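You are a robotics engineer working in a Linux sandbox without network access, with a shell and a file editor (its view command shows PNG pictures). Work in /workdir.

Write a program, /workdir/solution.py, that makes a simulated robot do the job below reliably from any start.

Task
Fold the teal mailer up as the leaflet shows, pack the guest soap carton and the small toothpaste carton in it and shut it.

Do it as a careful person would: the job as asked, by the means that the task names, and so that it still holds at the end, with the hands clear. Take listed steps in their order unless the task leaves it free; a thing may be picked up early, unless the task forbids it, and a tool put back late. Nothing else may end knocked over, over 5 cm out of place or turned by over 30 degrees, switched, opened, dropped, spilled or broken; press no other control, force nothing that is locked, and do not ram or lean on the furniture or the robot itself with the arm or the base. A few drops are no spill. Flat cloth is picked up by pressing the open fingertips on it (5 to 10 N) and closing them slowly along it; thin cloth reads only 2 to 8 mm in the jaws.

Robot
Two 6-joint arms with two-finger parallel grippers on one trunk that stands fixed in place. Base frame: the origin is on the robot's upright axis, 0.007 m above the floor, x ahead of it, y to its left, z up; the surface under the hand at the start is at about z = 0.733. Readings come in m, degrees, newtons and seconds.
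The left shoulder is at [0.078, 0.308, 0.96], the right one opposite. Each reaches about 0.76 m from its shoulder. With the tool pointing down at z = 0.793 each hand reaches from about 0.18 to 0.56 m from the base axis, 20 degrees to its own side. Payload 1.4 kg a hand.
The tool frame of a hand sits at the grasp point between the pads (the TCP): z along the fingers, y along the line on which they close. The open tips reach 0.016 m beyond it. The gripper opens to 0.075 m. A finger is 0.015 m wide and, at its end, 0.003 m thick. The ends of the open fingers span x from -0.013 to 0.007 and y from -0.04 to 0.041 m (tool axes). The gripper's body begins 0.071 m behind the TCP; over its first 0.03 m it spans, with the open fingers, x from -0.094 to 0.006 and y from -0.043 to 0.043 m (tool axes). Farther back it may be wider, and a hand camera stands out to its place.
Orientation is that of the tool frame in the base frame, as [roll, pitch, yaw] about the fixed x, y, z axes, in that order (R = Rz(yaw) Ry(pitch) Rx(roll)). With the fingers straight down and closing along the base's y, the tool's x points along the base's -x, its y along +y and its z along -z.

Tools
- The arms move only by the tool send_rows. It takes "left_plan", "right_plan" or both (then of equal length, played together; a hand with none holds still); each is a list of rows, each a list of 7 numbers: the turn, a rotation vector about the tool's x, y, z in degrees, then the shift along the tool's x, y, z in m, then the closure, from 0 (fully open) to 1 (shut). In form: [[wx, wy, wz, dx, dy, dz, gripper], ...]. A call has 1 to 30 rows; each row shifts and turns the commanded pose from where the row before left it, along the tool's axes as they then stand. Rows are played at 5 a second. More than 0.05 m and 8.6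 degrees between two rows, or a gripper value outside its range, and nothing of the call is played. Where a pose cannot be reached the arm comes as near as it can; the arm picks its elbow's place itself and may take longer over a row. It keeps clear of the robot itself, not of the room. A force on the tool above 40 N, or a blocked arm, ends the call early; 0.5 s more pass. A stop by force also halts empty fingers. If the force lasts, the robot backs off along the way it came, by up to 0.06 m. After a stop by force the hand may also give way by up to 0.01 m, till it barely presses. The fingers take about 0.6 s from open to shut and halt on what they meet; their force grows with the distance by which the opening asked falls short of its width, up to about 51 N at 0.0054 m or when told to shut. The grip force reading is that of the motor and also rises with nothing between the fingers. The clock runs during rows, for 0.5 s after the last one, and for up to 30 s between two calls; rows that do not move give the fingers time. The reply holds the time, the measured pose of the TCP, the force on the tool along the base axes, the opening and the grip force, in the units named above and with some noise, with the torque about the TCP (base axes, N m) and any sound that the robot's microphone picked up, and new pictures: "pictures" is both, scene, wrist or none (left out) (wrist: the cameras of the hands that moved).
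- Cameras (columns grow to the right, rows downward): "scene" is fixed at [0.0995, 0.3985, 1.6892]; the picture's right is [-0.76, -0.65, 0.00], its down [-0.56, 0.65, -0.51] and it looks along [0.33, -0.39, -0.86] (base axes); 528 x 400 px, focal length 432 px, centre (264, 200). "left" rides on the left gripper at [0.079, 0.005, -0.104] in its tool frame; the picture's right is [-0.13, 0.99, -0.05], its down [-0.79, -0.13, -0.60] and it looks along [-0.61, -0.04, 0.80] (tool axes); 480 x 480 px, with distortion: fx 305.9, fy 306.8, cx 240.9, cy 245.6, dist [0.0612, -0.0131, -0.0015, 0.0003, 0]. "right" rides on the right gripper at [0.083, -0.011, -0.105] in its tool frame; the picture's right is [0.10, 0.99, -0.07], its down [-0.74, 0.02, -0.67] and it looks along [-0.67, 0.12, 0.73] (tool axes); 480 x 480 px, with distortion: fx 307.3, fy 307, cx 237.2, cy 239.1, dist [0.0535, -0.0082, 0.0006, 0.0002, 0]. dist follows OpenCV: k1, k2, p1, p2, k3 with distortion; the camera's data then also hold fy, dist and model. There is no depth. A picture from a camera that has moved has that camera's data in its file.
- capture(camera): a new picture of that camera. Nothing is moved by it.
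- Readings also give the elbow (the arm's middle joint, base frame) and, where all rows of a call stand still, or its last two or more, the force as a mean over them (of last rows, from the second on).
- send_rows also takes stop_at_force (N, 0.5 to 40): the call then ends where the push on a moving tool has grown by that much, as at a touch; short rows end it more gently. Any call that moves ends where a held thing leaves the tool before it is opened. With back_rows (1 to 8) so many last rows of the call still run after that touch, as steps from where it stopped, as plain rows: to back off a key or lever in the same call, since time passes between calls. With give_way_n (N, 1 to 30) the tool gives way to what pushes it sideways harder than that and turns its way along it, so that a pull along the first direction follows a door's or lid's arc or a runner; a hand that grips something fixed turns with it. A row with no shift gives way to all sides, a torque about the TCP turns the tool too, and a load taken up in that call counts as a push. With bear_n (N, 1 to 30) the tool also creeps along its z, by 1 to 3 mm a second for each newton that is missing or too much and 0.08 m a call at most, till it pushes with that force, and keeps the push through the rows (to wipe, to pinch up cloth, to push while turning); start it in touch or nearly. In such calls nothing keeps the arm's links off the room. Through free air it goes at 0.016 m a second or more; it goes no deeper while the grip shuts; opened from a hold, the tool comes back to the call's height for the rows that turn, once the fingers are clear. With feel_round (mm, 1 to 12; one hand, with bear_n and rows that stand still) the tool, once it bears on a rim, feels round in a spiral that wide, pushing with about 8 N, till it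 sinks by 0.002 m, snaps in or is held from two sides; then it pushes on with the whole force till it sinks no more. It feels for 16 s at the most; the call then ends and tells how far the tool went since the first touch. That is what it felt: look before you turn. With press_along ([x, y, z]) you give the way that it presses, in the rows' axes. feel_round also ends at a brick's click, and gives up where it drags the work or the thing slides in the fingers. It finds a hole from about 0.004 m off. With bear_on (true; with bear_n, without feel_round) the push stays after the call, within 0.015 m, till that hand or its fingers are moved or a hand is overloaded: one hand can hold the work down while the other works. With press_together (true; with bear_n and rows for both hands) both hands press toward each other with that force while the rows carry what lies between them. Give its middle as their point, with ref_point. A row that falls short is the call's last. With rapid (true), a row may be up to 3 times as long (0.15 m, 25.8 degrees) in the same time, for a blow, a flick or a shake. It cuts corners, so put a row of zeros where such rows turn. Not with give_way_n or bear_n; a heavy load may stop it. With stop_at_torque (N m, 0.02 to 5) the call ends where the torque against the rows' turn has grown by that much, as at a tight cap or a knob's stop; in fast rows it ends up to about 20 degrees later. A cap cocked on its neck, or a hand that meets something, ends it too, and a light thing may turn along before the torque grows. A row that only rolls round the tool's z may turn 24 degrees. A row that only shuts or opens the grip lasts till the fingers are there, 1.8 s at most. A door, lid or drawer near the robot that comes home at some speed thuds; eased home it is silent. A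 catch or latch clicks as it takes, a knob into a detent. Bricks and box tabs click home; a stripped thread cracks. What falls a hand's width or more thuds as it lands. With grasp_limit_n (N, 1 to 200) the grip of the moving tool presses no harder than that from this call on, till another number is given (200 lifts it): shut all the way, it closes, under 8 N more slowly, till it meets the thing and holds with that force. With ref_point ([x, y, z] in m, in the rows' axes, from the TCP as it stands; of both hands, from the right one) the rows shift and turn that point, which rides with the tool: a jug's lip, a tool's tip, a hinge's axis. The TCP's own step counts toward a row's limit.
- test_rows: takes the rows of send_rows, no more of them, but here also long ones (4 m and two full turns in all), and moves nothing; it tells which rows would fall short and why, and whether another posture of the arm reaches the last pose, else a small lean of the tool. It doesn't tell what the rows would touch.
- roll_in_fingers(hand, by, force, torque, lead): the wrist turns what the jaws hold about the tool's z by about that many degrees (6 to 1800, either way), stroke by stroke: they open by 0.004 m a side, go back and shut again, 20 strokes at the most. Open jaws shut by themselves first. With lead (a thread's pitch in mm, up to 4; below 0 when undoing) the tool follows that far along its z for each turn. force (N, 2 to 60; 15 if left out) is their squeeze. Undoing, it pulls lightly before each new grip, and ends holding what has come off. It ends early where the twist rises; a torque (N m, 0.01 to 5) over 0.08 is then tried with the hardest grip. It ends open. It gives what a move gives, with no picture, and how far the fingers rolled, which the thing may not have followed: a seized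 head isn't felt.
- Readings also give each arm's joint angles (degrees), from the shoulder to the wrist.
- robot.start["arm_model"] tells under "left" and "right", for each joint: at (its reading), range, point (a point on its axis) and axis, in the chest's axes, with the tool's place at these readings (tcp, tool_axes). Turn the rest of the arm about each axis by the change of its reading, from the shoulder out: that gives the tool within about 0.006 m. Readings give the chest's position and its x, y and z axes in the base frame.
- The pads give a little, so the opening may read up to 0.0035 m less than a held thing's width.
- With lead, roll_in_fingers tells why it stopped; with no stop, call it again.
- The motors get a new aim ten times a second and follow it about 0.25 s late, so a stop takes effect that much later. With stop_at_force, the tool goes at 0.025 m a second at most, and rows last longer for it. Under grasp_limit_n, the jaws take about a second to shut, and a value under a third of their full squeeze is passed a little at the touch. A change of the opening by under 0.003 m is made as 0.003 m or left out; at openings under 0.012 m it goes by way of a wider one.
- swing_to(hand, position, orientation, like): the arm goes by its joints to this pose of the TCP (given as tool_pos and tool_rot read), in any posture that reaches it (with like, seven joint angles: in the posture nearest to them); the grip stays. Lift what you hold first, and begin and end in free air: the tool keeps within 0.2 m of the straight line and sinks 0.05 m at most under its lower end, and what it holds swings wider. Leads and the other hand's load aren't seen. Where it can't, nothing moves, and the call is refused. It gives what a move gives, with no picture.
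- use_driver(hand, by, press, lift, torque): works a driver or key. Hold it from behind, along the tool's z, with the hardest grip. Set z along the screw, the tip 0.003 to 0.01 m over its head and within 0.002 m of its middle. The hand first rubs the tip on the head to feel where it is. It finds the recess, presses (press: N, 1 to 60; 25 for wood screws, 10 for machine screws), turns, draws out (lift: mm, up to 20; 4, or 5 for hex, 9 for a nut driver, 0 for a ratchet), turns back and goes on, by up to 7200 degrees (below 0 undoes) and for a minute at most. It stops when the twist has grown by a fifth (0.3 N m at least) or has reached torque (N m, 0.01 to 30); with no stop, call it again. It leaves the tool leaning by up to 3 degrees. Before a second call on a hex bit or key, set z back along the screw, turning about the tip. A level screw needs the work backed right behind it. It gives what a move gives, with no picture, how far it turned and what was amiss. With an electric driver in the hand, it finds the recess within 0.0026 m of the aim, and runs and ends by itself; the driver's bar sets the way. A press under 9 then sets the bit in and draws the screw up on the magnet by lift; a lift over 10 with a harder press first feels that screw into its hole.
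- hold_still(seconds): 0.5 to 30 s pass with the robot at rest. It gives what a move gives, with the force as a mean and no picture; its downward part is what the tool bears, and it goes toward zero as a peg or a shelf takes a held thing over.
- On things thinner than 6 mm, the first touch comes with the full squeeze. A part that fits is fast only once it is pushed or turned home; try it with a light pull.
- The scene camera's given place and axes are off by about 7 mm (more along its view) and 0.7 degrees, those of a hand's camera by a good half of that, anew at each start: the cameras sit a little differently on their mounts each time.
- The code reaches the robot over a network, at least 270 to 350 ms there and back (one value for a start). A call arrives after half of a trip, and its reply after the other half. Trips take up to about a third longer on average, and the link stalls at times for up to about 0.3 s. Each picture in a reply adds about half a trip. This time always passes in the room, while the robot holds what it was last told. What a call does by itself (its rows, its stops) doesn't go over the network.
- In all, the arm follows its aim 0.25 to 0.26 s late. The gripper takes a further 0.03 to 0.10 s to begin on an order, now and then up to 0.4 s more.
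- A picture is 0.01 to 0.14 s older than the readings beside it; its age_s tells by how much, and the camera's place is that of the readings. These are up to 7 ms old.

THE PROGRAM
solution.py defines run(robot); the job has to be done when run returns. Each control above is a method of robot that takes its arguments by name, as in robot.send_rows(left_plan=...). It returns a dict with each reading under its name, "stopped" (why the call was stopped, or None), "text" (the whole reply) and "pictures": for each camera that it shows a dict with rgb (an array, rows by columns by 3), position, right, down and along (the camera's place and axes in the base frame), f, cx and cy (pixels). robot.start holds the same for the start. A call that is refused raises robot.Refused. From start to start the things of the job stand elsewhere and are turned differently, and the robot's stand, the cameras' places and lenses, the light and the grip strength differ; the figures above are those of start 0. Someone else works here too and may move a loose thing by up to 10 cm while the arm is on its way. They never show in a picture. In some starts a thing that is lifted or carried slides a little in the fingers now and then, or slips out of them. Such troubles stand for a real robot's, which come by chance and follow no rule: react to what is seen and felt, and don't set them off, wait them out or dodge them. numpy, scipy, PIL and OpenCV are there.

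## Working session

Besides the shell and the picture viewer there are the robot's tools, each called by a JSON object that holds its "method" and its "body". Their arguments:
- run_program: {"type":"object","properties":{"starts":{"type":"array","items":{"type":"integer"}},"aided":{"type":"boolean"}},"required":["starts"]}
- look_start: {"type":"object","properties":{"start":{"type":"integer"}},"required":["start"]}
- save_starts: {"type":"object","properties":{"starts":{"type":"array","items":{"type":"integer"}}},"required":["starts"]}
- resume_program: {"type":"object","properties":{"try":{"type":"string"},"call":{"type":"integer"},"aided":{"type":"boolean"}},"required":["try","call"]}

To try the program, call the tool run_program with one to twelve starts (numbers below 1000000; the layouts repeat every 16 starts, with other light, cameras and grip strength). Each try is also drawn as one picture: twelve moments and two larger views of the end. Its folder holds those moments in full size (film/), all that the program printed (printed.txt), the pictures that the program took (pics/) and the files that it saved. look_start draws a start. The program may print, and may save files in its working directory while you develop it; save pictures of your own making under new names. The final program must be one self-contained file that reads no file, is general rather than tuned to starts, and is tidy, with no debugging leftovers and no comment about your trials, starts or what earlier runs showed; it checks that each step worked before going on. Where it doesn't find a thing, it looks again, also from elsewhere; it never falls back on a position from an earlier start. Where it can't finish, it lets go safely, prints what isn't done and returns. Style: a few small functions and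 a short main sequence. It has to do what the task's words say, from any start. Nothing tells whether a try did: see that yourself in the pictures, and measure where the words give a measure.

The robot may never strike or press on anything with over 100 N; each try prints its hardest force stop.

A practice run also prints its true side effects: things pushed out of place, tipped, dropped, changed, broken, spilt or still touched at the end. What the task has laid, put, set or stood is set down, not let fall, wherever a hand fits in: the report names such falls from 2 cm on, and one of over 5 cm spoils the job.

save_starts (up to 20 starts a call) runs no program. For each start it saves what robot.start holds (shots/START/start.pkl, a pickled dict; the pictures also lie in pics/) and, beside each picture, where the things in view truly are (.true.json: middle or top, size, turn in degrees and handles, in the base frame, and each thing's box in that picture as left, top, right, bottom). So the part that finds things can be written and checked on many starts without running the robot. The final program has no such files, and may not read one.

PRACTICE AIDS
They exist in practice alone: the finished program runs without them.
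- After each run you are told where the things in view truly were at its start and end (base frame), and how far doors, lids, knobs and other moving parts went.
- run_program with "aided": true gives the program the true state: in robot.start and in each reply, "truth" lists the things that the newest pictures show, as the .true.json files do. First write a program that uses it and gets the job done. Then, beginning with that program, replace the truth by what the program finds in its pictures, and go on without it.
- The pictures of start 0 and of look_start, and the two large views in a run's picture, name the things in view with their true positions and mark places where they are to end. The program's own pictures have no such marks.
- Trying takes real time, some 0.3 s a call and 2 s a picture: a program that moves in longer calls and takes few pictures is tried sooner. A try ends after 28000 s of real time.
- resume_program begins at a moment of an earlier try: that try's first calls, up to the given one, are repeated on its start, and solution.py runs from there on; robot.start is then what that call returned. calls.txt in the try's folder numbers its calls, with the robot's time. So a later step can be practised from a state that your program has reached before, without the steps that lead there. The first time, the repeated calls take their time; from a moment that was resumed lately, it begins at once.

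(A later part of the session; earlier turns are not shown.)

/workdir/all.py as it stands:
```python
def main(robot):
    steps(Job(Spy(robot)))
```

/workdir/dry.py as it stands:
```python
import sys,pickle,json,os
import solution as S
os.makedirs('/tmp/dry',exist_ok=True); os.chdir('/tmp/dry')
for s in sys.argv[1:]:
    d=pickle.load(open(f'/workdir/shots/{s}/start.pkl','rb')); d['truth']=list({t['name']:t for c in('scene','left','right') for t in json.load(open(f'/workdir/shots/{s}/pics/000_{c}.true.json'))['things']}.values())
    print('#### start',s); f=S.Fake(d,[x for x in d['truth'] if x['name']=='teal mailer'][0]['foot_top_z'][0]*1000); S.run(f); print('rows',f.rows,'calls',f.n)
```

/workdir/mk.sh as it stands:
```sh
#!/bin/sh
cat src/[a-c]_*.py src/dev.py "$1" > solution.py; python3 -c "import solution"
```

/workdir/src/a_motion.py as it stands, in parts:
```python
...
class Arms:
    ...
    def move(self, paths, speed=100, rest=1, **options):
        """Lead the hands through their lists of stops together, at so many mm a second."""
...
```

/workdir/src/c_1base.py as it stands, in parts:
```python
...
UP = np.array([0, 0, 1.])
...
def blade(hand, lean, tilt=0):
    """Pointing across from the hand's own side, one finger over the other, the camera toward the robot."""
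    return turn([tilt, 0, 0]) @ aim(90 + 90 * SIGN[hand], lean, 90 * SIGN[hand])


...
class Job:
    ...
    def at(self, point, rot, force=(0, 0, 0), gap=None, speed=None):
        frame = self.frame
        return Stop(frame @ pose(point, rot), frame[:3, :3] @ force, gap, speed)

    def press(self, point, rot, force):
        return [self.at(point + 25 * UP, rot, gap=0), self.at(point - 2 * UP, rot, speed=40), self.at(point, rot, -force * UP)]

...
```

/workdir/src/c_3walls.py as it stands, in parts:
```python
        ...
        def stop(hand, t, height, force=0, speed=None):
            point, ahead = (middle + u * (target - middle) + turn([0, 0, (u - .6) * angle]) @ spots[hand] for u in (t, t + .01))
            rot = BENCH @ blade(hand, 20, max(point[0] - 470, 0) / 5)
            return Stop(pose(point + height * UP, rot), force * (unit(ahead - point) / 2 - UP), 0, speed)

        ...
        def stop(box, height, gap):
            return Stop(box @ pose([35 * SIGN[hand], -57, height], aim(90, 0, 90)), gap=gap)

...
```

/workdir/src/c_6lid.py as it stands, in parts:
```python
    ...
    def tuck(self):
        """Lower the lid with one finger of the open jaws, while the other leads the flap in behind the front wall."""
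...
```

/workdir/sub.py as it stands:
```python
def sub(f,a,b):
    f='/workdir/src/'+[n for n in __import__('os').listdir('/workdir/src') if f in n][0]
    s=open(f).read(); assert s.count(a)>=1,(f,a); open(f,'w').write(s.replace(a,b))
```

{"method": "resume_program", "body": {"try": "062_start13", "call": 377, "aided": true}}

```text
start 13: the program ran to its end; ended at 945 s after 32 calls; force stops 0; side effects: none; picture: runs/063_start13/film.png
truly, at the start (base frame, m): teal mailer middle [0.405, -0.054, 0.738], turned -95.0 degrees; guest soap carton middle [0.573, 0.145, 0.746], turned 154.0 degrees; teal mailer inside top [0.409, -0.055, 0.74], turned -95.0 degrees; small toothpaste carton middle [0.376, -0.484, 0.746], turned -82.0 degrees; teal mailer right inner wall middle [0.387, -0.248, 0.738], turned to 0.0 degrees (shut 90.0, open 0.0); teal mailer right front ear middle [0.308, -0.161, 0.738], turned to -0.0 degrees (shut 90.0, open 0.0); teal mailer right wall top middle [0.39, -0.214, 0.738], turned to 0.0 degrees (shut 90.0, open 0.0); teal mailer right outer wall middle [0.393, -0.179, 0.738], turned to -0.0 degrees (shut 90.0, open 0.0); teal mailer right back ear middle [0.48, -0.177, 0.738], turned to 0.0 degrees (shut 90.0, open 0.0); teal mailer front wall middle [0.317, -0.046, 0.738], turned to 0.0 degrees (shut 90.0, open 0.0); teal mailer back wall middle [0.493, -0.063, 0.738], turned to -0.0 degrees (shut 90.0, open 0.0); teal mailer right lid wing middle [0.569, -0.175, 0.738], turned to 0.0 degrees (shut 90.0, open 0.0); teal mailer left front ear middle [0.329, 0.068, 0.738], turned to -0.0 degrees (shut 90.0, open 0.0); teal mailer lid middle [0.579, -0.071, 0.738], turned to -0.0 degrees (shut 90.0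, open 0.0); teal mailer left inner wall middle [0.423, 0.139, 0.738], turned to 0.0 degrees (shut 90.0, open 0.0); teal mailer left outer wall middle [0.416, 0.07, 0.738], turned to -0.0 degrees (shut 90.0, open 0.0)
truly, at the end (base frame, m): teal mailer middle [0.41, 0.0, 0.738], turned -93.0 degrees; small toothpaste carton middle [0.389, 0.004, 0.749], turned 88.0 degrees; teal mailer lid middle [0.411, 0.0, 0.799], turned to 91.4 degrees (shut 90.0, open 0.0); teal mailer front wall middle [0.353, 0.003, 0.77], turned to 89.4 degrees (shut 90.0, open 0.0); teal mailer tuck flap middle [0.356, 0.002, 0.769], turned to 88.1 degrees (shut 90.0, open 0.0); teal mailer right wall top middle [0.406, -0.09, 0.802], turned to 83.1 degrees (shut 90.0, open 0.0); teal mailer right lid wing middle [0.408, -0.077, 0.777], turned to 103.2 degrees (shut 90.0, open 0.0); teal mailer left wall top middle [0.414, 0.09, 0.802], turned to 84.2 degrees (shut 90.0, open 0.0); teal mailer right inner wall middle [0.406, -0.086, 0.771], turned to 96.2 degrees (shut 90.0, open 0.0); teal mailer left lid wing middle [0.415, 0.077, 0.776], turned to 102.0 degrees (shut 90.0, open 0.0); teal mailer back wall middle [0.466, -0.003, 0.77], turned to 91.0 degrees (shut 90.0, open 0.0); teal mailer right outer wall middle [0.406, -0.093, 0.77], turned to 89.6 degrees (shut 90.0, open 0.0); teal mailer left inner wall middle [0.414, 0.086, 0.771], turned to 95.1 degrees (shut 90.0, open 0.0); teal mailer left outer wall middle [0.414, 0.093, 0.77], turned to 89.6 degrees (shut 90.0, open 0.0)
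truly, parts that move: teal mailer right inner wall turns from 90 (shut) to 0 (open) degrees: 0 at the start, 0 to 107.2 on the way, 96.2 at the end; teal mailer right front ear turns from 90 (shut) to 0 (open) degrees: -0 at the start, -23 to 164.3 on the way, 89.5 at the end; teal mailer right wall top turns from 90 (shut) to 0 (open) degrees: 0 at the start, 0 to 99.2 on the way, 83.1 at the end; teal mailer right outer wall turns from 90 (shut) to 0 (open) degrees: -0 at the start, -0 to 90.4 on the way, 89.6 at the end; teal mailer right back ear turns from 90 (shut) to 0 (open) degrees: 0 at the start, -16.5 to 152 on the way, 89.5 at the end; teal mailer front wall turns from 90 (shut) to 0 (open) degrees: 0 at the start, 0 to 146.3 on the way, 89.4 at the end; teal mailer back wall turns from 90 (shut) to 0 (open) degrees: -0 at the start, -0 to 143.7 on the way, 91 at the end; teal mailer right lid wing turns from 90 (shut) to 0 (open) degrees: 0 at the start, -0.9 to 172 on the way, 103.2 at the end
```

```bash
cd /workdir && cat $(ls -d runs/* | tail -1)/trace.txt
```

```text
378 tuck l-85,-27,66 F0,-0,-6 w0 r3,-0,177 F1,0,1 w75 X=421 Y=3 Z=738 back=91 bearL=90 fearL=90 flap=71 front=90 innerL=97 lid=24 outerL=90 px=399 py=7 pyaw=87 pz=749 sx=449 sy=-2 syaw=86 sz=749 topL=82 topR=83 wingL=101 wingR=103 yaw=-94
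379 tuck l-86,-27,64 F-0,-1,-14 w0 r3,-0,177 F1,0,1 w75
380 tuck r2,-3,150 F1,0,0 w75 flap=75 lid=28
381 tuck r6,-3,130 F-0,1,-1 w72 flap=93 lid=36
382 tuck r6,-12,112 F0,2,-1 w63 flap=103 lid=47
383 tuck r7,-17,100 F-1,3,-3 w54 flap=112 innerR=96 lid=54
384 tuck r7,-22,87 F-1,2,-3 w54 lid=63
385 tuck r7,-24,79 F-0,1,-3 w52 fearR=90 flap=114 innerL=96 lid=69
386 tuck r6,-22,80 F-2,1,-6 w50 topL=84
387 tuck r6,-25,73 F0,-2,-2 w63 flap=100 lid=77
388 tuck l-190,-61,122 F0,1,-1 w60 bearR=90 outerR=90
389 tuck r7,-26,70 F-0,-2,-4 w65 flap=94 front=88 lid=84
390 tuck r6,-26,68 F-1,-1,-7 w68 flap=92 lid=86
391 tuck r6,-28,68 F-2,-0,-13 w68 Z=740 sx=447 sz=751
392 tuck r8,-29,67 F-2,-0,-19 w68
393 tuck r5,-25,69 F-2,-1,-3 w68 Z=738 sz=749
394 tuck r9,-36,131 F-1,-0,-2 w68 X=410 Y=0 px=389 py=4 sx=440 sy=-4
395 view l-184,-71,120 F0,0,-1 w60 r197,-48,121 F0,-0,1 w59
399  r2,-36,64 F0,0,-6 w0 flap=88 front=89 lid=92
400  r2,-36,64 F0,0,-6 w0
402  r-1,-36,108 F1,0,1 w0
405  r1,-39,61 F1,0,-16 w0
407  r-1,-37,108 F1,0,1 w0
```

```bash
cd /workdir && python3 - <<'E'
from sub import sub
sub('6lid',"""        for key in (84, 30, 20, -4 * UP), (90, 5, 20, -5 * UP), (92, 5, 20, -10 * UP), (92, 5, 20, -16 * UP), (90, 5, 20, 0 * UP):
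            arms.move({'right': [stop(*key)]}, speed=30, rest=4)
        arms.move({'right': [stop(*key, 70)]}, speed=40, rest=5)
""","""        arms.move({'right': [stop(83, 30, 20, -4 * UP)]}, speed=30, rest=10)
        arms.move({'right': [stop(82, 5, 26, 0 * UP), stop(82, 5, 26, 0 * UP, 50)]}, speed=40)

    def press_lid(self):
        spot, rot = np.array([0, -35, 66]), blade('right', 30)
        self.arms.move({'right': [self.at(spot + 60 * UP, rot, gap=0), *self.press(spot, rot, 10)]}, speed=60, rest=25)
        self.arms.move({'right': [self.at(spot, rot), self.at(spot + 45 * UP, rot)]}, speed=30)
""")
sub('6lid',"""        self.tuck()
""","""        self.tuck()
        self.press_lid()
""")
E
./mk.sh all.py; python3 dry.py 3 | tail -5
```

```text
  !! call 246 fold_wing l fing/wing-  -2 @0; l fing/lid  -2 @0
== ck 9 call 254
  !! call 260 tuck r fing/flap  -4 @5
== ck 10 call 272
rows 2158 calls 272
```

{"method": "run_program", "body": {"starts": [0,1,2,3,4,5,6,7], "aided": true}}

```text
start 0: the program ran to its end; ended at 152 s after 83 calls; force stops 0; side effects: none; picture: runs/064_start0/film.png
truly, at the start (base frame, m): teal mailer middle [0.444, -0.121, 0.735], turned -132.0 degrees; guest soap carton middle [0.484, 0.201, 0.742], turned -151.0 degrees; teal mailer inside top [0.447, -0.124, 0.736], turned -132.0 degrees; small toothpaste carton middle [0.358, -0.4, 0.743], turned -116.0 degrees; teal mailer right wall top middle [0.338, -0.241, 0.735], turned to 0.0 degrees (shut 90.0, open 0.0); teal mailer right inner wall middle [0.316, -0.266, 0.735], turned to 0.0 degrees (shut 90.0, open 0.0); teal mailer right outer wall middle [0.362, -0.214, 0.735], turned to -0.0 degrees (shut 90.0, open 0.0); teal mailer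 right back ear middle [0.433, -0.264, 0.735], turned to 0.0 degrees (shut 90.0, open 0.0); teal mailer right front ear middle [0.303, -0.149, 0.735], turned to -0.0 degrees (shut 90.0, open 0.0); teal mailer right lid wing middle [0.506, -0.316, 0.735], turned to 0.0 degrees (shut 90.0, open 0.0); teal mailer back wall middle [0.51, -0.179, 0.735], turned to -0.0 degrees (shut 90.0, open 0.0); teal mailer front wall middle [0.379, -0.063, 0.735], turned to 0.0 degrees (shut 90.0, open 0.0); teal mailer lid middle [0.575, -0.237, 0.735], turned to -0.0 degrees (shut 90.0, open 0.0); teal mailer left back ear middle [0.586, -0.092, 0.735], turned to 0.0 degrees (shut 90.0, open 0.0); teal mailer left outer wall middle [0.527, -0.027, 0.735], turned to -0.0 degrees (shut 90.0, open 0.0); teal mailer tuck flap middle [0.637, -0.291, 0.735], turned to -0.0 degrees (shut 90.0, open 0.0)
truly, at the end (base frame, m): teal mailer middle [0.408, -0.033, 0.735], turned -8.0 degrees; guest soap carton middle [0.473, 0.414, 0.742], turned -178.0 degrees; teal mailer inside top [0.409, -0.029, 0.736], turned -8.0 degrees; small toothpaste carton middle [0.358, -0.4, 0.743], turned -116.0 degrees; teal mailer lid middle [0.431, 0.14, 0.735], turned to 0.0 degrees (shut 90.0, open 0.0); teal mailer front wall middle [0.396, -0.12, 0.735], turned to 0.0 degrees (shut 90.0, open 0.0); teal mailer back wall middle [0.42, 0.055, 0.735], turned to -0.0 degrees (shut 90.0, open 0.0); teal mailer left lid wing middle [0.327, 0.154, 0.735], turned to 0.1 degrees (shut 90.0, open 0.0); teal mailer right front ear middle [0.511, -0.134, 0.735], turned to 0.0 degrees (shut 90.0, open 0.0); teal mailer right outer wall middle [0.532, -0.049, 0.735], turned to 0.0 degrees (shut 90.0, open 0.0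); teal mailer tuck flap middle [0.442, 0.222, 0.735], turned to 0.1 degrees (shut 90.0, open 0.0); teal mailer left back ear middle [0.305, 0.068, 0.735], turned to 0.1 degrees (shut 90.0, open 0.0); teal mailer right lid wing middle [0.535, 0.127, 0.735], turned to 0.1 degrees (shut 90.0, open 0.0); teal mailer right wall top middle [0.566, -0.054, 0.735], turned to 0.0 degrees (shut 90.0, open 0.0); teal mailer left front ear middle [0.283, -0.104, 0.735], turned to 0.0 degrees (shut 90.0, open 0.0); teal mailer right back ear middle [0.533, 0.038, 0.735], turned to 0.1 degrees (shut 90.0, open 0.0)
truly, parts that move: teal mailer right wall top turns from 90 (shut) to 0 (open) degrees: 0 at the start, 0 to 0 on the way, 0 at the end; teal mailer right inner wall turns from 90 (shut) to 0 (open) degrees: 0 at the start, 0 to 0 on the way, 0 at the end; teal mailer right outer wall turns from 90 (shut) to 0 (open) degrees: -0 at the start, -0 to -0 on the way, 0 at the end; teal mailer right back ear turns from 90 (shut) to 0 (open) degrees: 0 at the start, 0 to 0.1 on the way, 0.1 at the end; teal mailer right front ear turns from 90 (shut) to 0 (open) degrees: -0 at the start, -0 to -0 on the way, 0 at the end; teal mailer right lid wing turns from 90 (shut) to 0 (open) degrees: 0 at the start, 0 to 0.1 on the way, 0.1 at the end; teal mailer back wall turns from 90 (shut) to 0 (open) degrees: -0 at the start, -0 to -0 on the way, -0 at the end; teal mailer front wall turns from 90 (shut) to 0 (open) degrees: 0 at the start, 0 to 0.1 on the way, 0 at the end
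EXC Trouble('the blank does not slide into place') [('steps', 1409), ('fold_walls', 902), ('lay_out', 868)]

start 1: the program ran to its end; ended at 490 s after 253 calls; force stops 0; side effects: gift box left back ear is still touched; gift box lid is still touched; picture: runs/064_start1/film.png
truly, at the start (base frame, m): teal mailer middle [0.503, 0.091, 0.741], turned -8.0 degrees; guest soap carton middle [0.384, 0.393, 0.75], turned 153.0 degrees; teal mailer inside top [0.504, 0.095, 0.743], turned -8.0 degrees; small toothpaste carton middle [0.527, -0.141, 0.751], turned 20.0 degrees; teal mailer left lid wing middle [0.425, 0.28, 0.741], turned to 0.0 degrees (shut 90.0, open 0.0); teal mailer tuck flap middle [0.541, 0.346, 0.741], turned to -0.0 degrees (shut 90.0, open 0.0); teal mailer left back ear middle [0.402, 0.194, 0.741], turned to 0.0 degrees (shut 90.0, open 0.0); teal mailer lid middle [0.529, 0.264, 0.741], turned to -0.0 degrees (shut 90.0, open 0.0)
truly, at the end (base frame, m): teal mailer middle [0.424, 0.007, 0.742], turned -94.0 degrees; guest soap carton middle [0.471, 0.461, 0.75], turned 180.0 degrees; small toothpaste carton middle [0.469, -0.401, 0.751], turned 0.0 degrees; teal mailer left back ear middle [0.463, 0.092, 0.772], turned to 94.2 degrees (shut 90.0, open 0.0); teal mailer left front ear middle [0.397, 0.098, 0.773], turned to 92.8 degrees (shut 90.0, open 0.0); teal mailer right inner wall middle [0.418, -0.093, 0.805], turned to 58.4 degrees (shut 90.0, open 0.0); teal mailer left outer wall middle [0.433, 0.132, 0.742], turned to 0.5 degrees (shut 90.0, open 0.0); teal mailer right wall top middle [0.415, -0.124, 0.794], turned to 56.4 degrees (shut 90.0, open 0.0); teal mailer right lid wing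 middle [0.479, -0.102, 0.86], turned to -1.3 degrees (shut 90.0, open 0.0); teal mailer right front ear middle [0.385, -0.082, 0.773], turned to 87.8 degrees (shut 90.0, open 0.0); teal mailer left wall top middle [0.435, 0.166, 0.742], turned to 0.0 degrees (shut 90.0, open 0.0); teal mailer right outer wall middle [0.417, -0.106, 0.767], turned to 51.7 degrees (shut 90.0, open 0.0); teal mailer left lid wing middle [0.493, 0.108, 0.86], turned to -0.0 degrees (shut 90.0, open 0.0); teal mailer back wall middle [0.481, 0.003, 0.773], turned to 88.8 degrees (shut 90.0, open 0.0); teal mailer front wall middle [0.366, 0.011, 0.773], turned to 86.7 degrees (shut 90.0, open 0.0); teal mailer left inner wall middle [0.438, 0.2, 0.742], turned to -0.0 degrees (shut 90.0, open 0.0)
truly, parts that move: teal mailer left lid wing turns from 90 (shut) to 0 (open) degrees: 0 at the start, -0.3 to 0 on the way, -0 at the end; teal mailer tuck flap turns from 90 (shut) to 0 (open) degrees: -0 at the start, -0 to 0.9 on the way, 0.9 at the end; teal mailer left back ear turns from 90 (shut) to 0 (open) degrees: 0 at the start, -18.2 to 160.8 on the way, 94.2 at the end; teal mailer lid turns from 90 (shut) to 0 (open) degrees: -0 at the start, -4.6 to 0.7 on the way, -1.1 at the end; teal mailer left inner wall turns from 90 (shut) to 0 (open) degrees: 0 at the start, 0 to 0 on the way, -0 at the end; teal mailer left wall top turns from 90 (shut) to 0 (open) degrees: 0 at the start, 0 to 0 on the way, 0 at the end; teal mailer back wall turns from 90 (shut) to 0 (open) degrees: -0 at the start, -0 to 144.3 on the way, 88.8 at the end; teal mailer left outer wall turns from 90 (shut) to 0 (open) degrees: -0 at the start, -0 to 6.9 on the way, 0.5 at the end
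EXC Trouble('the tabs of the right wall are not in their slots') [('steps', 1409), ('fold_sides', 1072)]

start 2: the program ran to its end; ended at 557 s after 287 calls; force stops 0; side effects: guest soap on the floor; gift box right side is still touched; gift box right inner is still touched; gift box lid is still touched; guest soap was dropped, not set down; picture: runs/064_start2/film.png
truly, at the start (base frame, m): teal mailer middle [0.47, -0.225, 0.75], turned -137.0 degrees; guest soap carton middle [0.525, 0.029, 0.758], turned 96.0 degrees; teal mailer inside top [0.473, -0.227, 0.751], turned -137.0 degrees; small toothpaste carton middle [0.374, -0.641, 0.759], turned -125.0 degrees; teal mailer right front ear middle [0.327, -0.241, 0.75], turned to -0.0 degrees (shut 90.0, open 0.0); teal mailer right inner wall middle [0.329, -0.358, 0.75], turned to 0.0 degrees (shut 90.0, open 0.0); teal mailer right wall top middle [0.354, -0.334, 0.75], turned to 0.0 degrees (shut 90.0, open 0.0); teal mailer right outer wall middle [0.379, -0.31, 0.75], turned to -0.0 degrees (shut 90.0, open 0.0); teal mailer front wall middle [0.41, -0.161, 0.75], turned to 0.0 degrees (shut 90.0, open 0.0); teal mailer right back ear middle [0.446, -0.366, 0.75], turned to 0.0 degrees (shut 90.0, open 0.0); teal mailer back wall middle [0.531, -0.289, 0.75], turned to -0.0 degrees (shut 90.0, open 0.0); teal mailer right lid wing middle [0.514, -0.424, 0.75], turned to 0.0 degrees (shut 90.0, open 0.0); teal mailer left front ear middle [0.494, -0.083, 0.75], turned to -0.0 degrees (shut 90.0, open 0.0); teal mailer lid middle [0.59, -0.351, 0.75], turned to -0.0 degrees (shut 90.0, open 0.0); teal mailer left outer wall middle [0.561, -0.139, 0.75], turned to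 -0.0 degrees (shut 90.0, open 0.0); teal mailer left back ear middle [0.613, -0.209, 0.75], turned to 0.0 degrees (shut 90.0, open 0.0)
truly, at the end (base frame, m): teal mailer middle [0.412, 0.004, 0.75], turned -92.0 degrees; small toothpaste carton middle [0.374, -0.641, 0.759], turned -125.0 degrees; teal mailer right inner wall middle [0.409, -0.083, 0.783], turned to 98.9 degrees (shut 90.0, open 0.0); teal mailer right outer wall middle [0.408, -0.089, 0.781], turned to 89.9 degrees (shut 90.0, open 0.0); teal mailer right back ear middle [0.441, -0.087, 0.781], turned to 89.5 degrees (shut 90.0, open 0.0); teal mailer right wall top middle [0.409, -0.086, 0.813], turned to 81.5 degrees (shut 90.0, open 0.0); teal mailer right front ear middle [0.376, -0.085, 0.781], turned to 89.5 degrees (shut 90.0, open 0.0); teal mailer left inner wall middle [0.415, 0.104, 0.812], turned to 61.3 degrees (shut 90.0, open 0.0); teal mailer left front ear middle [0.383, 0.096, 0.781], turned to 88.9 degrees (shut 90.0, open 0.0); teal mailer left wall top middle [0.417, 0.136, 0.802], turned to 54.7 degrees (shut 90.0, open 0.0); teal mailer left outer wall middle [0.416, 0.117, 0.774], turned to 51.4 degrees (shut 90.0, open 0.0); teal mailer right lid wing middle [0.471, -0.103, 0.868], turned to -0.6 degrees (shut 90.0, open 0.0); teal mailer left lid wing middle [0.478, 0.107, 0.868], turned to -0.2 degrees (shut 90.0, open 0.0); teal mailer back wall middle [0.469, 0.002, 0.781], turned to 88.0 degrees (shut 90.0, open 0.0); teal mailer front wall middle [0.354, 0.006, 0.781], turned to 88.2 degrees (shut 90.0, open 0.0); teal mailer lid middle [0.474, 0.002, 0.868], turned to -1.7 degrees (shut 90.0, open 0.0)
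truly, parts that move: teal mailer right front ear turns from 90 (shut) to 0 (open) degrees: -0 at the start, -25.5 to 158.9 on the way, 89.5 at the end; teal mailer right inner wall turns from 90 (shut) to 0 (open) degrees: 0 at the start, 0 to 107.6 on the way, 98.9 at the end; teal mailer right wall top turns from 90 (shut) to 0 (open) degrees: 0 at the start, 0 to 98.3 on the way, 81.5 at the end; teal mailer right outer wall turns from 90 (shut) to 0 (open) degrees: -0 at the start, -0 to 90.4 on the way, 89.9 at the end; teal mailer front wall turns from 90 (shut) to 0 (open) degrees: 0 at the start, 0 to 147.2 on the way, 88.2 at the end; teal mailer right back ear turns from 90 (shut) to 0 (open) degrees: 0 at the start, -17 to 154.9 on the way, 89.5 at the end; teal mailer back wall turns from 90 (shut) to 0 (open) degrees: -0 at the start, -0 to 143.9 on the way, 88 at the end; teal mailer right lid wing turns from 90 (shut) to 0 (open) degrees: 0 at the start, -0.6 to 0.1 on the way, -0.6 at the end
EXC Trouble('the mailer is not to be seen as it should be') [('steps', 1409), ('fold_sides', 1069), ('see', 694)]

start 3: the program ran to its end; ended at 36 s after 21 calls; force stops 0; side effects: none; picture: runs/064_start3/film.png
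truly, at the start (base frame, m): teal mailer middle [0.33, 0.088, 0.741], turned -35.0 degrees; guest soap carton middle [0.341, 0.377, 0.749], turned 134.0 degrees; teal mailer inside top [0.332, 0.092, 0.742], turned -35.0 degrees; small toothpaste carton middle [0.429, -0.298, 0.749], turned -176.0 degrees; teal mailer back wall middle [0.38, 0.161, 0.741], turned to -0.0 degrees (shut 90.0, open 0.0); teal mailer left back ear middle [0.285, 0.225, 0.741], turned to 0.0 degrees (shut 90.0, open 0.0); teal mailer lid middle [0.43, 0.232, 0.741], turned to -0.0 degrees (shut 90.0, open 0.0); teal mailer left lid wing middle [0.343, 0.292, 0.741], turned to 0.0 degrees (shut 90.0, open 0.0); teal mailer left outer wall middle [0.227, 0.16, 0.741], turned to -0.0 degrees (shut 90.0, open 0.0); teal mailer front wall middle [0.28, 0.017, 0.741], turned to 0.0 degrees (shut 90.0, open 0.0); teal mailer left wall top middle [0.199, 0.18, 0.741], turned to 0.0 degrees (shut 90.0, open 0.0); teal mailer right back ear middle [0.474, 0.094, 0.741], turned to 0.0 degrees (shut 90.0, open 0.0); teal mailer right front ear middle [0.375, -0.048, 0.741], turned to -0.0 degrees (shut 90.0, open 0.0); teal mailer tuck flap middle [0.477, 0.3, 0.741], turned to -0.0 degrees (shut 90.0, open 0.0); teal mailer right lid wing middle [0.516, 0.172, 0.741], turned to 0.0 degrees (shut 90.0, open 0.0); teal mailer left inner wall middle [0.171, 0.199, 0.741], turned to 0.0 degrees (shut 90.0, open 0.0)
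truly, at the end (base frame, m): teal mailer middle [0.33, 0.088, 0.741], turned -35.0 degrees; guest soap carton middle [0.341, 0.377, 0.749], turned 134.0 degrees; small toothpaste carton middle [0.429, -0.298, 0.749], turned -176.0 degrees; teal mailer left lid wing middle [0.343, 0.292, 0.741], turned to 0.0 degrees (shut 90.0, open 0.0); teal mailer tuck flap middle [0.477, 0.3, 0.741], turned to -0.0 degrees (shut 90.0, open 0.0); teal mailer left back ear middle [0.285, 0.225, 0.741], turned to 0.0 degrees (shut 90.0, open 0.0); teal mailer lid middle [0.43, 0.232, 0.741], turned to -0.0 degrees (shut 90.0, open 0.0); teal mailer left inner wall middle [0.171, 0.199, 0.741], turned to 0.0 degrees (shut 90.0, open 0.0); teal mailer left wall top middle [0.199, 0.18, 0.741], turned to 0.0 degrees (shut 90.0, open 0.0); teal mailer left outer wall middle [0.227, 0.16, 0.741], turned to -0.0 degrees (shut 90.0, open 0.0)
truly, parts that move: teal mailer back wall turns from 90 (shut) to 0 (open) degrees: -0 at the start, -0 to -0 on the way, -0 at the end; teal mailer left back ear turns from 90 (shut) to 0 (open) degrees: 0 at the start, 0 to 0 on the way, 0 at the end; teal mailer lid turns from 90 (shut) to 0 (open) degrees: -0 at the start, -0 to -0 on the way, -0 at the end; teal mailer left lid wing turns from 90 (shut) to 0 (open) degrees: 0 at the start, 0 to 0 on the way, 0 at the end; teal mailer left outer wall turns from 90 (shut) to 0 (open) degrees: -0 at the start, -0 to -0 on the way, -0 at the end; teal mailer front wall turns from 90 (shut) to 0 (open) degrees: 0 at the start, 0 to 0 on the way, 0 at the end; teal mailer left wall top turns from 90 (shut) to 0 (open) degrees: 0 at the start, 0 to 0 on the way, 0 at the end; teal mailer right back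 ear turns from 90 (shut) to 0 (open) degrees: 0 at the start, 0 to 0 on the way, 0 at the end
EXC Trouble('a move ended early: stopped in row 11 (right hand): the arm was blocked; the commanded pose is now the measured one') [('steps', 1409), ('make_room', 801), ('scan', 743), ('stand_back', 687), ('_dev_move', 1371), ('move', 214), ('send', 193)]

start 4: the program ran to its end; ended at 880 s after 404 calls; force stops 0; side effects: none; picture: runs/064_start4/film.png
truly, at the start (base frame, m): teal mailer middle [0.442, -0.177, 0.747], turned -98.0 degrees; guest soap carton middle [0.471, 0.2, 0.755], turned 47.0 degrees; teal mailer inside top [0.446, -0.178, 0.748], turned -98.0 degrees; small toothpaste carton middle [0.475, -0.546, 0.755], turned -32.0 degrees; teal mailer right inner wall middle [0.414, -0.369, 0.747], turned to 0.0 degrees (shut 90.0, open 0.0); teal mailer right wall top middle [0.419, -0.335, 0.747], turned to 0.0 degrees (shut 90.0, open 0.0); teal mailer right front ear middle [0.34, -0.278, 0.747], turned to -0.0 degrees (shut 90.0, open 0.0); teal mailer right outer wall middle [0.424, -0.301, 0.747], turned to -0.0 degrees (shut 90.0, open 0.0)
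truly, at the end (base frame, m): teal mailer middle [0.395, -0.001, 0.747], turned -96.0 degrees; teal mailer right wall top middle [0.385, -0.091, 0.81], turned to 86.0 degrees (shut 90.0, open 0.0); teal mailer left wall top middle [0.404, 0.089, 0.81], turned to 88.7 degrees (shut 90.0, open 0.0); teal mailer right outer wall middle [0.385, -0.094, 0.779], turned to 89.6 degrees (shut 90.0, open 0.0); teal mailer right inner wall middle [0.386, -0.087, 0.779], turned to 93.3 degrees (shut 90.0, open 0.0); teal mailer left outer wall middle [0.404, 0.092, 0.779], turned to 89.6 degrees (shut 90.0, open 0.0); teal mailer left inner wall middle [0.403, 0.085, 0.779], turned to 90.7 degrees (shut 90.0, open 0.0); teal mailer left lid wing middle [0.404, 0.075, 0.785], turned to 103.1 degrees (shut 90.0, open 0.0); teal mailer lid middle [0.395, -0.001, 0.807], turned to 91.5 degrees (shut 90.0, open 0.0); teal mailer front wall middle [0.338, 0.005, 0.778], turned to 89.4 degrees (shut 90.0, open 0.0); teal mailer back wall middle [0.45, -0.007, 0.778], turned to 90.9 degrees (shut 90.0, open 0.0)
truly, parts that move: teal mailer right inner wall turns from 90 (shut) to 0 (open) degrees: 0 at the start, 0 to 107.1 on the way, 93.3 at the end; teal mailer right wall top turns from 90 (shut) to 0 (open) degrees: 0 at the start, 0 to 99.3 on the way, 86 at the end; teal mailer right front ear turns from 90 (shut) to 0 (open) degrees: -0 at the start, -26.9 to 164.9 on the way, 89.5 at the end; teal mailer right outer wall turns from 90 (shut) to 0 (open) degrees: -0 at the start, -0 to 90.4 on the way, 89.6 at the end; teal mailer right back ear turns from 90 (shut) to 0 (open) degrees: 0 at the start, -3.4 to 148 on the way, 89.5 at the end; teal mailer front wall turns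 from 90 (shut) to 0 (open) degrees: 0 at the start, -0.1 to 147.6 on the way, 89.4 at the end; teal mailer right lid wing turns from 90 (shut) to 0 (open) degrees: 0 at the start, -1.5 to 172 on the way, 103.2 at the end; teal mailer back wall turns from 90 (shut) to 0 (open) degrees: -0 at the start, -0 to 143.5 on the way, 90.9 at the end

start 5: the program ran to its end; ended at 535 s after 262 calls; force stops 0; side effects: gift box left back ear is still touched; gift box lid is still touched; picture: runs/064_start5/film.png
truly, at the start (base frame, m): teal mailer middle [0.334, 0.016, 0.749], turned -96.0 degrees; guest soap carton middle [0.343, 0.321, 0.758], turned -84.0 degrees; teal mailer inside top [0.338, 0.016, 0.751], turned -96.0 degrees; small toothpaste carton middle [0.341, -0.29, 0.758], turned -168.0 degrees; teal mailer left wall top middle [0.35, 0.175, 0.749], turned to 0.0 degrees (shut 90.0, open 0.0); teal mailer right wall top middle [0.319, -0.143, 0.749], turned to 0.0 degrees (shut 90.0, open 0.0); teal mailer left inner wall middle [0.353, 0.21, 0.749], turned to 0.0 degrees (shut 90.0, open 0.0); teal mailer right outer wall middle [0.322, -0.108, 0.749], turned to -0.0 degrees (shut 90.0, open 0.0); teal mailer left outer wall middle [0.346, 0.141, 0.749], turned to -0.0 degrees (shut 90.0, open 0.0); teal mailer right inner wall middle [0.316, -0.177, 0.749], turned to 0.0 degrees (shut 90.0, open 0.0); teal mailer right front ear middle [0.237, -0.09, 0.749], turned to -0.0 degrees (shut 90.0, open 0.0); teal mailer left back ear middle [0.432, 0.122, 0.749], turned to 0.0 degrees (shut 90.0, open 0.0); teal mailer left front ear middle [0.259, 0.139, 0.749], turned to -0.0 degrees (shut 90.0, open 0.0); teal mailer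 right back ear middle [0.41, -0.106, 0.749], turned to 0.0 degrees (shut 90.0, open 0.0); teal mailer front wall middle [0.247, 0.025, 0.749], turned to 0.0 degrees (shut 90.0, open 0.0); teal mailer back wall middle [0.422, 0.008, 0.749], turned to -0.0 degrees (shut 90.0, open 0.0)
truly, at the end (base frame, m): teal mailer middle [0.422, -0.01, 0.749], turned -101.0 degrees; guest soap carton middle [0.447, 0.396, 0.758], turned 180.0 degrees; teal mailer inside top [0.426, -0.011, 0.751], turned -101.0 degrees; small toothpaste carton middle [0.456, -0.405, 0.758], turned 178.0 degrees; teal mailer left back ear middle [0.474, 0.069, 0.783], turned to 95.1 degrees (shut 90.0, open 0.0); teal mailer left front ear middle [0.405, 0.083, 0.782], turned to 93.8 degrees (shut 90.0, open 0.0); teal mailer right inner wall middle [0.402, -0.112, 0.819], turned to 61.2 degrees (shut 90.0, open 0.0); teal mailer left outer wall middle [0.446, 0.113, 0.75], turned to 0.6 degrees (shut 90.0, open 0.0); teal mailer right wall top middle [0.397, -0.14, 0.802], turned to 42.3 degrees (shut 90.0, open 0.0); teal mailer right lid wing middle [0.466, -0.126, 0.867], turned to -1.4 degrees (shut 90.0, open 0.0); teal mailer right front ear middle [0.371, -0.092, 0.782], turned to 89.5 degrees (shut 90.0, open 0.0); teal mailer left wall top middle [0.453, 0.147, 0.75], turned to 0.0 degrees (shut 90.0, open 0.0); teal mailer right outer wall middle [0.4, -0.121, 0.774], turned to 51.6 degrees (shut 90.0, open 0.0); teal mailer right back ear middle [0.44, -0.107, 0.783], turned to 85.2 degrees (shut 90.0, open 0.0); teal mailer left lid wing middle [0.506, 0.081, 0.867], turned to -1.3 degrees (shut 90.0, open 0.0); teal mailer back wall middle [0.482, -0.022, 0.781], turned to 82.2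 degrees (shut 90.0, open 0.0)
truly, parts that move: teal mailer left wall top turns from 90 (shut) to 0 (open) degrees: 0 at the start, 0 to 0 on the way, 0 at the end; teal mailer right wall top turns from 90 (shut) to 0 (open) degrees: 0 at the start, 0 to 78.1 on the way, 42.3 at the end; teal mailer left inner wall turns from 90 (shut) to 0 (open) degrees: 0 at the start, 0 to 0 on the way, 0 at the end; teal mailer right outer wall turns from 90 (shut) to 0 (open) degrees: -0 at the start, -0 to 91.5 on the way, 51.6 at the end; teal mailer left outer wall turns from 90 (shut) to 0 (open) degrees: -0 at the start, -0 to 5.9 on the way, 0.6 at the end; teal mailer right inner wall turns from 90 (shut) to 0 (open) degrees: 0 at the start, 0 to 110.6 on the way, 61.2 at the end; teal mailer right front ear turns from 90 (shut) to 0 (open) degrees: -0 at the start, -13.1 to 164.6 on the way, 89.5 at the end; teal mailer left back ear turns from 90 (shut) to 0 (open) degrees: 0 at the start, -11.8 to 132.2 on the way, 95.1 at the end
EXC Trouble('the tabs of the right wall are not in their slots') [('steps', 1409), ('fold_sides', 1072)]

start 6: the program ran to its end; ended at 535 s after 269 calls; force stops 0; side effects: gift box left back ear is still touched; gift box lid is still touched; picture: runs/064_start6/film.png
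truly, at the start (base frame, m): teal mailer middle [0.465, -0.096, 0.745], turned -54.0 degrees; guest soap carton middle [0.391, 0.38, 0.753], turned -115.0 degrees; teal mailer inside top [0.468, -0.094, 0.747], turned -54.0 degrees; small toothpaste carton middle [0.417, -0.317, 0.754], turned 51.0 degrees; teal mailer left inner wall middle [0.352, 0.062, 0.745], turned to 0.0 degrees (shut 90.0, open 0.0); teal mailer left wall top middle [0.372, 0.034, 0.745], turned to 0.0 degrees (shut 90.0, open 0.0); teal mailer left outer wall middle [0.392, 0.005, 0.745], turned to -0.0 degrees (shut 90.0, open 0.0); teal mailer front wall middle [0.394, -0.147, 0.745], turned to 0.0 degrees (shut 90.0, open 0.0); teal mailer left front ear middle [0.328, -0.053, 0.745], turned to -0.0 degrees (shut 90.0, open 0.0); teal mailer left back ear middle [0.468, 0.048, 0.745], turned to 0.0 degrees (shut 90.0, open 0.0); teal mailer right front ear middle [0.462, -0.24, 0.745], turned to -0.0 degrees (shut 90.0, open 0.0); teal mailer left lid wing middle [0.546, 0.091, 0.745], turned to 0.0 degrees (shut 90.0, open 0.0); teal mailer back wall middle [0.537, -0.045, 0.745], turned to -0.0 degrees (shut 90.0, open 0.0); teal mailer right outer wall middle [0.538, -0.198, 0.745], turned to -0.0 degrees (shut 90.0, open 0.0); teal mailer right wall top middle [0.558, -0.226, 0.745], turned to 0.0 degrees (shut 90.0, open 0.0); teal mailer lid middle [0.607, 0.006, 0.745], turned to -0.0 degrees (shut 90.0, open 0.0)
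truly, at the end (base frame, m): teal mailer middle [0.424, 0.0, 0.746], turned -94.0 degrees; guest soap carton middle [0.497, 0.403, 0.753], turned -180.0 degrees; teal mailer inside top [0.428, 0.0, 0.747], turned -94.0 degrees; teal mailer left back ear middle [0.463, 0.086, 0.777], turned to 93.6 degrees (shut 90.0, open 0.0); teal mailer left front ear middle [0.398, 0.09, 0.776], turned to 93.5 degrees (shut 90.0, open 0.0); teal mailer right inner wall middle [0.417, -0.1, 0.808], turned to 63.7 degrees (shut 90.0, open 0.0); teal mailer left outer wall middle [0.433, 0.125, 0.746], turned to 0.6 degrees (shut 90.0, open 0.0); teal mailer right wall top middle [0.415, -0.131, 0.799], turned to 52.6 degrees (shut 90.0, open 0.0); teal mailer right lid wing middle [0.48, -0.109, 0.864], turned to -0.5 degrees (shut 90.0, open 0.0); teal mailer right front ear middle [0.386, -0.088, 0.776], turned to 88.7 degrees (shut 90.0, open 0.0); teal mailer left wall top middle [0.435, 0.16, 0.746], turned to 0.0 degrees (shut 90.0, open 0.0); teal mailer right outer wall middle [0.416, -0.113, 0.77], turned to 52.0 degrees (shut 90.0, open 0.0); teal mailer right back ear middle [0.45, -0.093, 0.777], turned to 88.6 degrees (shut 90.0, open 0.0); teal mailer left lid wing middle [0.494, 0.101, 0.864], turned to 0.9 degrees (shut 90.0, open 0.0); teal mailer back wall middle [0.482, -0.004, 0.777], turned to 87.9 degrees (shut 90.0, open 0.0); teal mailer front wall middle [0.367, 0.004, 0.777], turned to 88.1 degrees (shut 90.0, open 0.0)
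truly, parts that move: teal mailer left inner wall turns from 90 (shut) to 0 (open) degrees: 0 at the start, 0 to 0 on the way, -0 at the end; teal mailer left wall top turns from 90 (shut) to 0 (open) degrees: 0 at the start, 0 to 0 on the way, 0 at the end; teal mailer left outer wall turns from 90 (shut) to 0 (open) degrees: -0 at the start, -0 to 6.7 on the way, 0.6 at the end; teal mailer front wall turns from 90 (shut) to 0 (open) degrees: 0 at the start, 0 to 147.2 on the way, 88.1 at the end; teal mailer left front ear turns from 90 (shut) to 0 (open) degrees: -0 at the start, -25.7 to 163.7 on the way, 93.5 at the end; teal mailer left back ear turns from 90 (shut) to 0 (open) degrees: 0 at the start, -16.8 to 142.7 on the way, 93.6 at the end; teal mailer right front ear turns from 90 (shut) to 0 (open) degrees: -0 at the start, -25.7 to 163.6 on the way, 88.7 at the end; teal mailer left lid wing turns from 90 (shut) to 0 (open) degrees: 0 at the start, -0.4 to 3.2 on the way, 0.9 at the end
EXC Trouble('the tabs of the right wall are not in their slots') [('steps', 1409), ('fold_sides', 1072)]

start 7: the program ran to its end; ended at 805 s after 381 calls; force stops 0; side effects: none; picture: runs/064_start7/film.png
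truly, at the start (base frame, m): teal mailer middle [0.364, -0.065, 0.745], turned -102.0 degrees; guest soap carton middle [0.38, 0.273, 0.752], turned -175.0 degrees; teal mailer inside top [0.367, -0.066, 0.746], turned -102.0 degrees; small toothpaste carton middle [0.27, -0.404, 0.753], turned -104.0 degrees; teal mailer left front ear middle [0.302, 0.065, 0.745], turned to -0.0 degrees (shut 90.0, open 0.0); teal mailer left outer wall middle [0.389, 0.057, 0.745], turned to -0.0 degrees (shut 90.0, open 0.0); teal mailer left wall top middle [0.395, 0.091, 0.745], turned to 0.0 degrees (shut 90.0, open 0.0); teal mailer left inner wall middle [0.402, 0.125, 0.745], turned to 0.0 degrees (shut 90.0, open 0.0); teal mailer front wall middle [0.278, -0.048, 0.745], turned to 0.0 degrees (shut 90.0, open 0.0); teal mailer right front ear middle [0.256, -0.161, 0.745], turned to -0.0 degrees (shut 90.0, open 0.0); teal mailer left back ear middle [0.471, 0.03, 0.745], turned to 0.0 degrees (shut 90.0, open 0.0); teal mailer right outer wall middle [0.339, -0.188, 0.745], turned to -0.0 degrees (shut 90.0, open 0.0); teal mailer right wall top middle [0.332, -0.222, 0.745], turned to 0.0 degrees (shut 90.0, open 0.0); teal mailer right inner wall middle [0.325, -0.255, 0.745], turned to 0.0 degrees (shut 90.0, open 0.0); teal mailer back wall middle [0.45, -0.083, 0.745], turned to -0.0 degrees (shut 90.0, open 0.0); teal mailer right back ear middle [0.426, -0.195, 0.745], turned to 0.0 degrees (shut 90.0, open 0.0)
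truly, at the end (base frame, m): teal mailer middle [0.427, -0.017, 0.745], turned -85.0 degrees; teal mailer right wall top middle [0.435, -0.106, 0.809], turned to 80.8 degrees (shut 90.0, open 0.0); teal mailer left wall top middle [0.42, 0.073, 0.808], turned to 83.0 degrees (shut 90.0, open 0.0); teal mailer right outer wall middle [0.436, -0.11, 0.777], turned to 89.6 degrees (shut 90.0, open 0.0); teal mailer right inner wall middle [0.435, -0.103, 0.778], turned to 98.5 degrees (shut 90.0, open 0.0); teal mailer left outer wall middle [0.419, 0.077, 0.777], turned to 89.6 degrees (shut 90.0, open 0.0); teal mailer left inner wall middle [0.42, 0.069, 0.778], turned to 96.3 degrees (shut 90.0, open 0.0); teal mailer front wall middle [0.371, -0.022, 0.776], turned to 89.4 degrees (shut 90.0, open 0.0); teal mailer tuck flap middle [0.374, -0.021, 0.775], turned to 88.1 degrees (shut 90.0, open 0.0); teal mailer lid middle [0.428, -0.017, 0.806], turned to 91.5 degrees (shut 90.0, open 0.0); teal mailer back wall middle [0.483, -0.012, 0.777], turned to 90.9 degrees (shut 90.0, open 0.0); mailer leaflet middle [0.774, -0.043, 0.876], turned -100.0 degrees
truly, parts that move: teal mailer left front ear turns from 90 (shut) to 0 (open) degrees: -0 at the start, -18.6 to 162 on the way, 89.5 at the end; teal mailer left outer wall turns from 90 (shut) to 0 (open) degrees: -0 at the start, -0 to 90.4 on the way, 89.6 at the end; teal mailer left wall top turns from 90 (shut) to 0 (open) degrees: 0 at the start, 0 to 98.7 on the way, 83 at the end; teal mailer left inner wall turns from 90 (shut) to 0 (open) degrees: 0 at the start, 0 to 108.6 on the way, 96.3 at the end; teal mailer front wall turns from 90 (shut) to 0 (open) degrees: 0 at the start, 0 to 144.6 on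 the way, 89.4 at the end; teal mailer right front ear turns from 90 (shut) to 0 (open) degrees: -0 at the start, -18.6 to 158.8 on the way, 89.5 at the end; teal mailer left back ear turns from 90 (shut) to 0 (open) degrees: 0 at the start, -21.5 to 135.6 on the way, 89.5 at the end; teal mailer right outer wall turns from 90 (shut) to 0 (open) degrees: -0 at the start, -0 to 90.4 on the way, 89.6 at the end
```

```bash
cd /workdir
for s in 1 4 6; do echo "# $s"; grep -E "roll_side|press_tabs" runs/064_start$s/trace.txt | head -13; grep click runs/064_start$s/log.txt; done; sed -n '/ck 1/,/ck 2/p' runs/064_start2/log.txt; python3 - <<'E'
import cv2,glob,numpy as np
ims=[cv2.imread(f) for f in (sorted(glob.glob('runs/064_start3/film/*'))[-1],sorted(glob.glob('runs/064_start3/pics/*right.png'))[-1],sorted(glob.glob('runs/064_start2/film/*'))[0],'runs/064_start2/pics/022_left.png')]
cv2.imwrite('v/a.png',np.vstack([np.hstack([cv2.resize(i,(480,400)) for i in ims[k:k+2]]) for k in (0,2)]))
E
```

```text
# 1
228 roll_side r77,-15,97 F-2,1,-1 w0 X=421 Y=8 bearL=96 topR=10 yaw=-96
229 roll_side r69,-14,89 F-1,1,-2 w20 X=415 Y=13 bearL=100 innerR=12 topR=33 yaw=-100
230 roll_side r69,-12,77 F0,1,-1 w50 topR=62 wingR=-3
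231 roll_side r72,-10,65 F-0,1,-2 w72 topR=85 wingR=-6
232 roll_side r73,-4,57 F-1,1,-4 w67 innerR=18 outerR=88 topR=96
233 roll_side r66,1,41 F0,-0,-4 w54 fearR=89 innerR=33 topR=98 wingR=-8
234 roll_side r72,-2,24 F0,-0,-2 w39 X=418 Y=11 bearL=98 innerR=56 yaw=-98
235 roll_side r72,-1,24 F-0,2,-6 w28 innerR=64 outerR=90 topR=96
236 roll_side l-89,20,23 F-0,-1,-9 w2 r73,-2,22 F0,1,-5 w27
237 roll_side r81,7,24 F1,-1,-1 w9 X=423 Y=8 bearL=95 innerR=110 topR=70 wingR=-3 yaw=-95
245 press_tabs r88,-16,70 F-3,1,-1 w0
246 press_tabs r88,-17,64 F-3,1,-16 w0 innerR=55 outerR=87 topR=84
247 press_tabs r91,-17,62 F-2,-0,-21 w0 innerR=49 topR=85
# 4
253 roll_side r73,-13,104 F-3,2,-4 w0 innerR=12 topR=17
254 roll_side r64,-13,90 F-0,1,-1 w20 X=410 Y=-0 bearL=92 topR=42 yaw=-94
255 roll_side r64,-9,77 F0,2,-2 w51 topR=65
256 roll_side r69,-9,62 F1,1,-2 w72 topR=85
257 roll_side r66,-9,48 F1,1,-2 w66 innerR=15 topR=99
258 roll_side r63,-4,36 F2,0,-1 w54 innerR=29
259 roll_side r71,-3,20 F1,0,-1 w39 innerR=52
260 roll_side r74,-3,19 F0,2,-5 w27 fearR=92 innerR=61
261 roll_side r82,-1,20 F1,-0,-0 w9 fearR=90 innerR=107 topR=73
265 press_tabs r87,-14,68 F-1,1,-0 w0 innerR=99 topR=80
266 press_tabs r86,-15,63 F-2,1,-16 w0 innerR=94 topR=85
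267 press_tabs r84,-9,105 F-2,1,-3 w0
285 roll_side l-74,-15,101 F2,1,-1 w0 bearL=90 innerL=12 topL=20
   [266] TEXT ['heard: click, click']
   [298] TEXT ['heard: click, click']
# 6
249 roll_side r71,-14,103 F-1,1,-1 w0 innerR=13 topR=22
250 roll_side r64,-13,90 F0,0,0 w20 X=422 Y=-3 bearL=93 topR=44 yaw=-94
251 roll_side r64,-11,76 F1,1,-1 w50 topR=64
252 roll_side r68,-10,63 F1,0,-0 w72 topR=81
253 roll_side r68,-12,46 F1,0,-0 w66 topR=99
254 roll_side r65,-7,33 F1,0,-1 w54 innerR=28
255 roll_side r74,-6,18 F1,-1,0 w39 fearR=92 innerR=50
256 roll_side r81,-7,10 F1,-1,2 w28 Y=-1 fearR=89 innerR=78 outerR=89 topR=87
257 roll_side r87,-4,11 F1,-2,4 w9 X=423 innerR=109 topR=71
261 press_tabs r87,-14,70 F-1,0,-1 w0
262 press_tabs r87,-15,66 F-3,1,-17 w0
263 press_tabs r89,-17,64 F-1,0,-21 w0
264 press_tabs r85,-16,64 F-5,2,-22 w0 outerR=90 topR=69
== ck 1 call 14
[23] soap 0.90[-15   4]-1 0.88[ 0 -2]-1 0.42x 0.28x 0.37x 0.20x
[23] tooth 0.29x 0.26x -0.03x 0.58[-14 -24]0 -0.03x 0.29[-12  18]-80
[26] soap 0.73[ 2 -2]-6
[28] soap 0.82[ 8 -2]-1
   [35] TEXT ['heard: thud']
== ck 2 call 38
```

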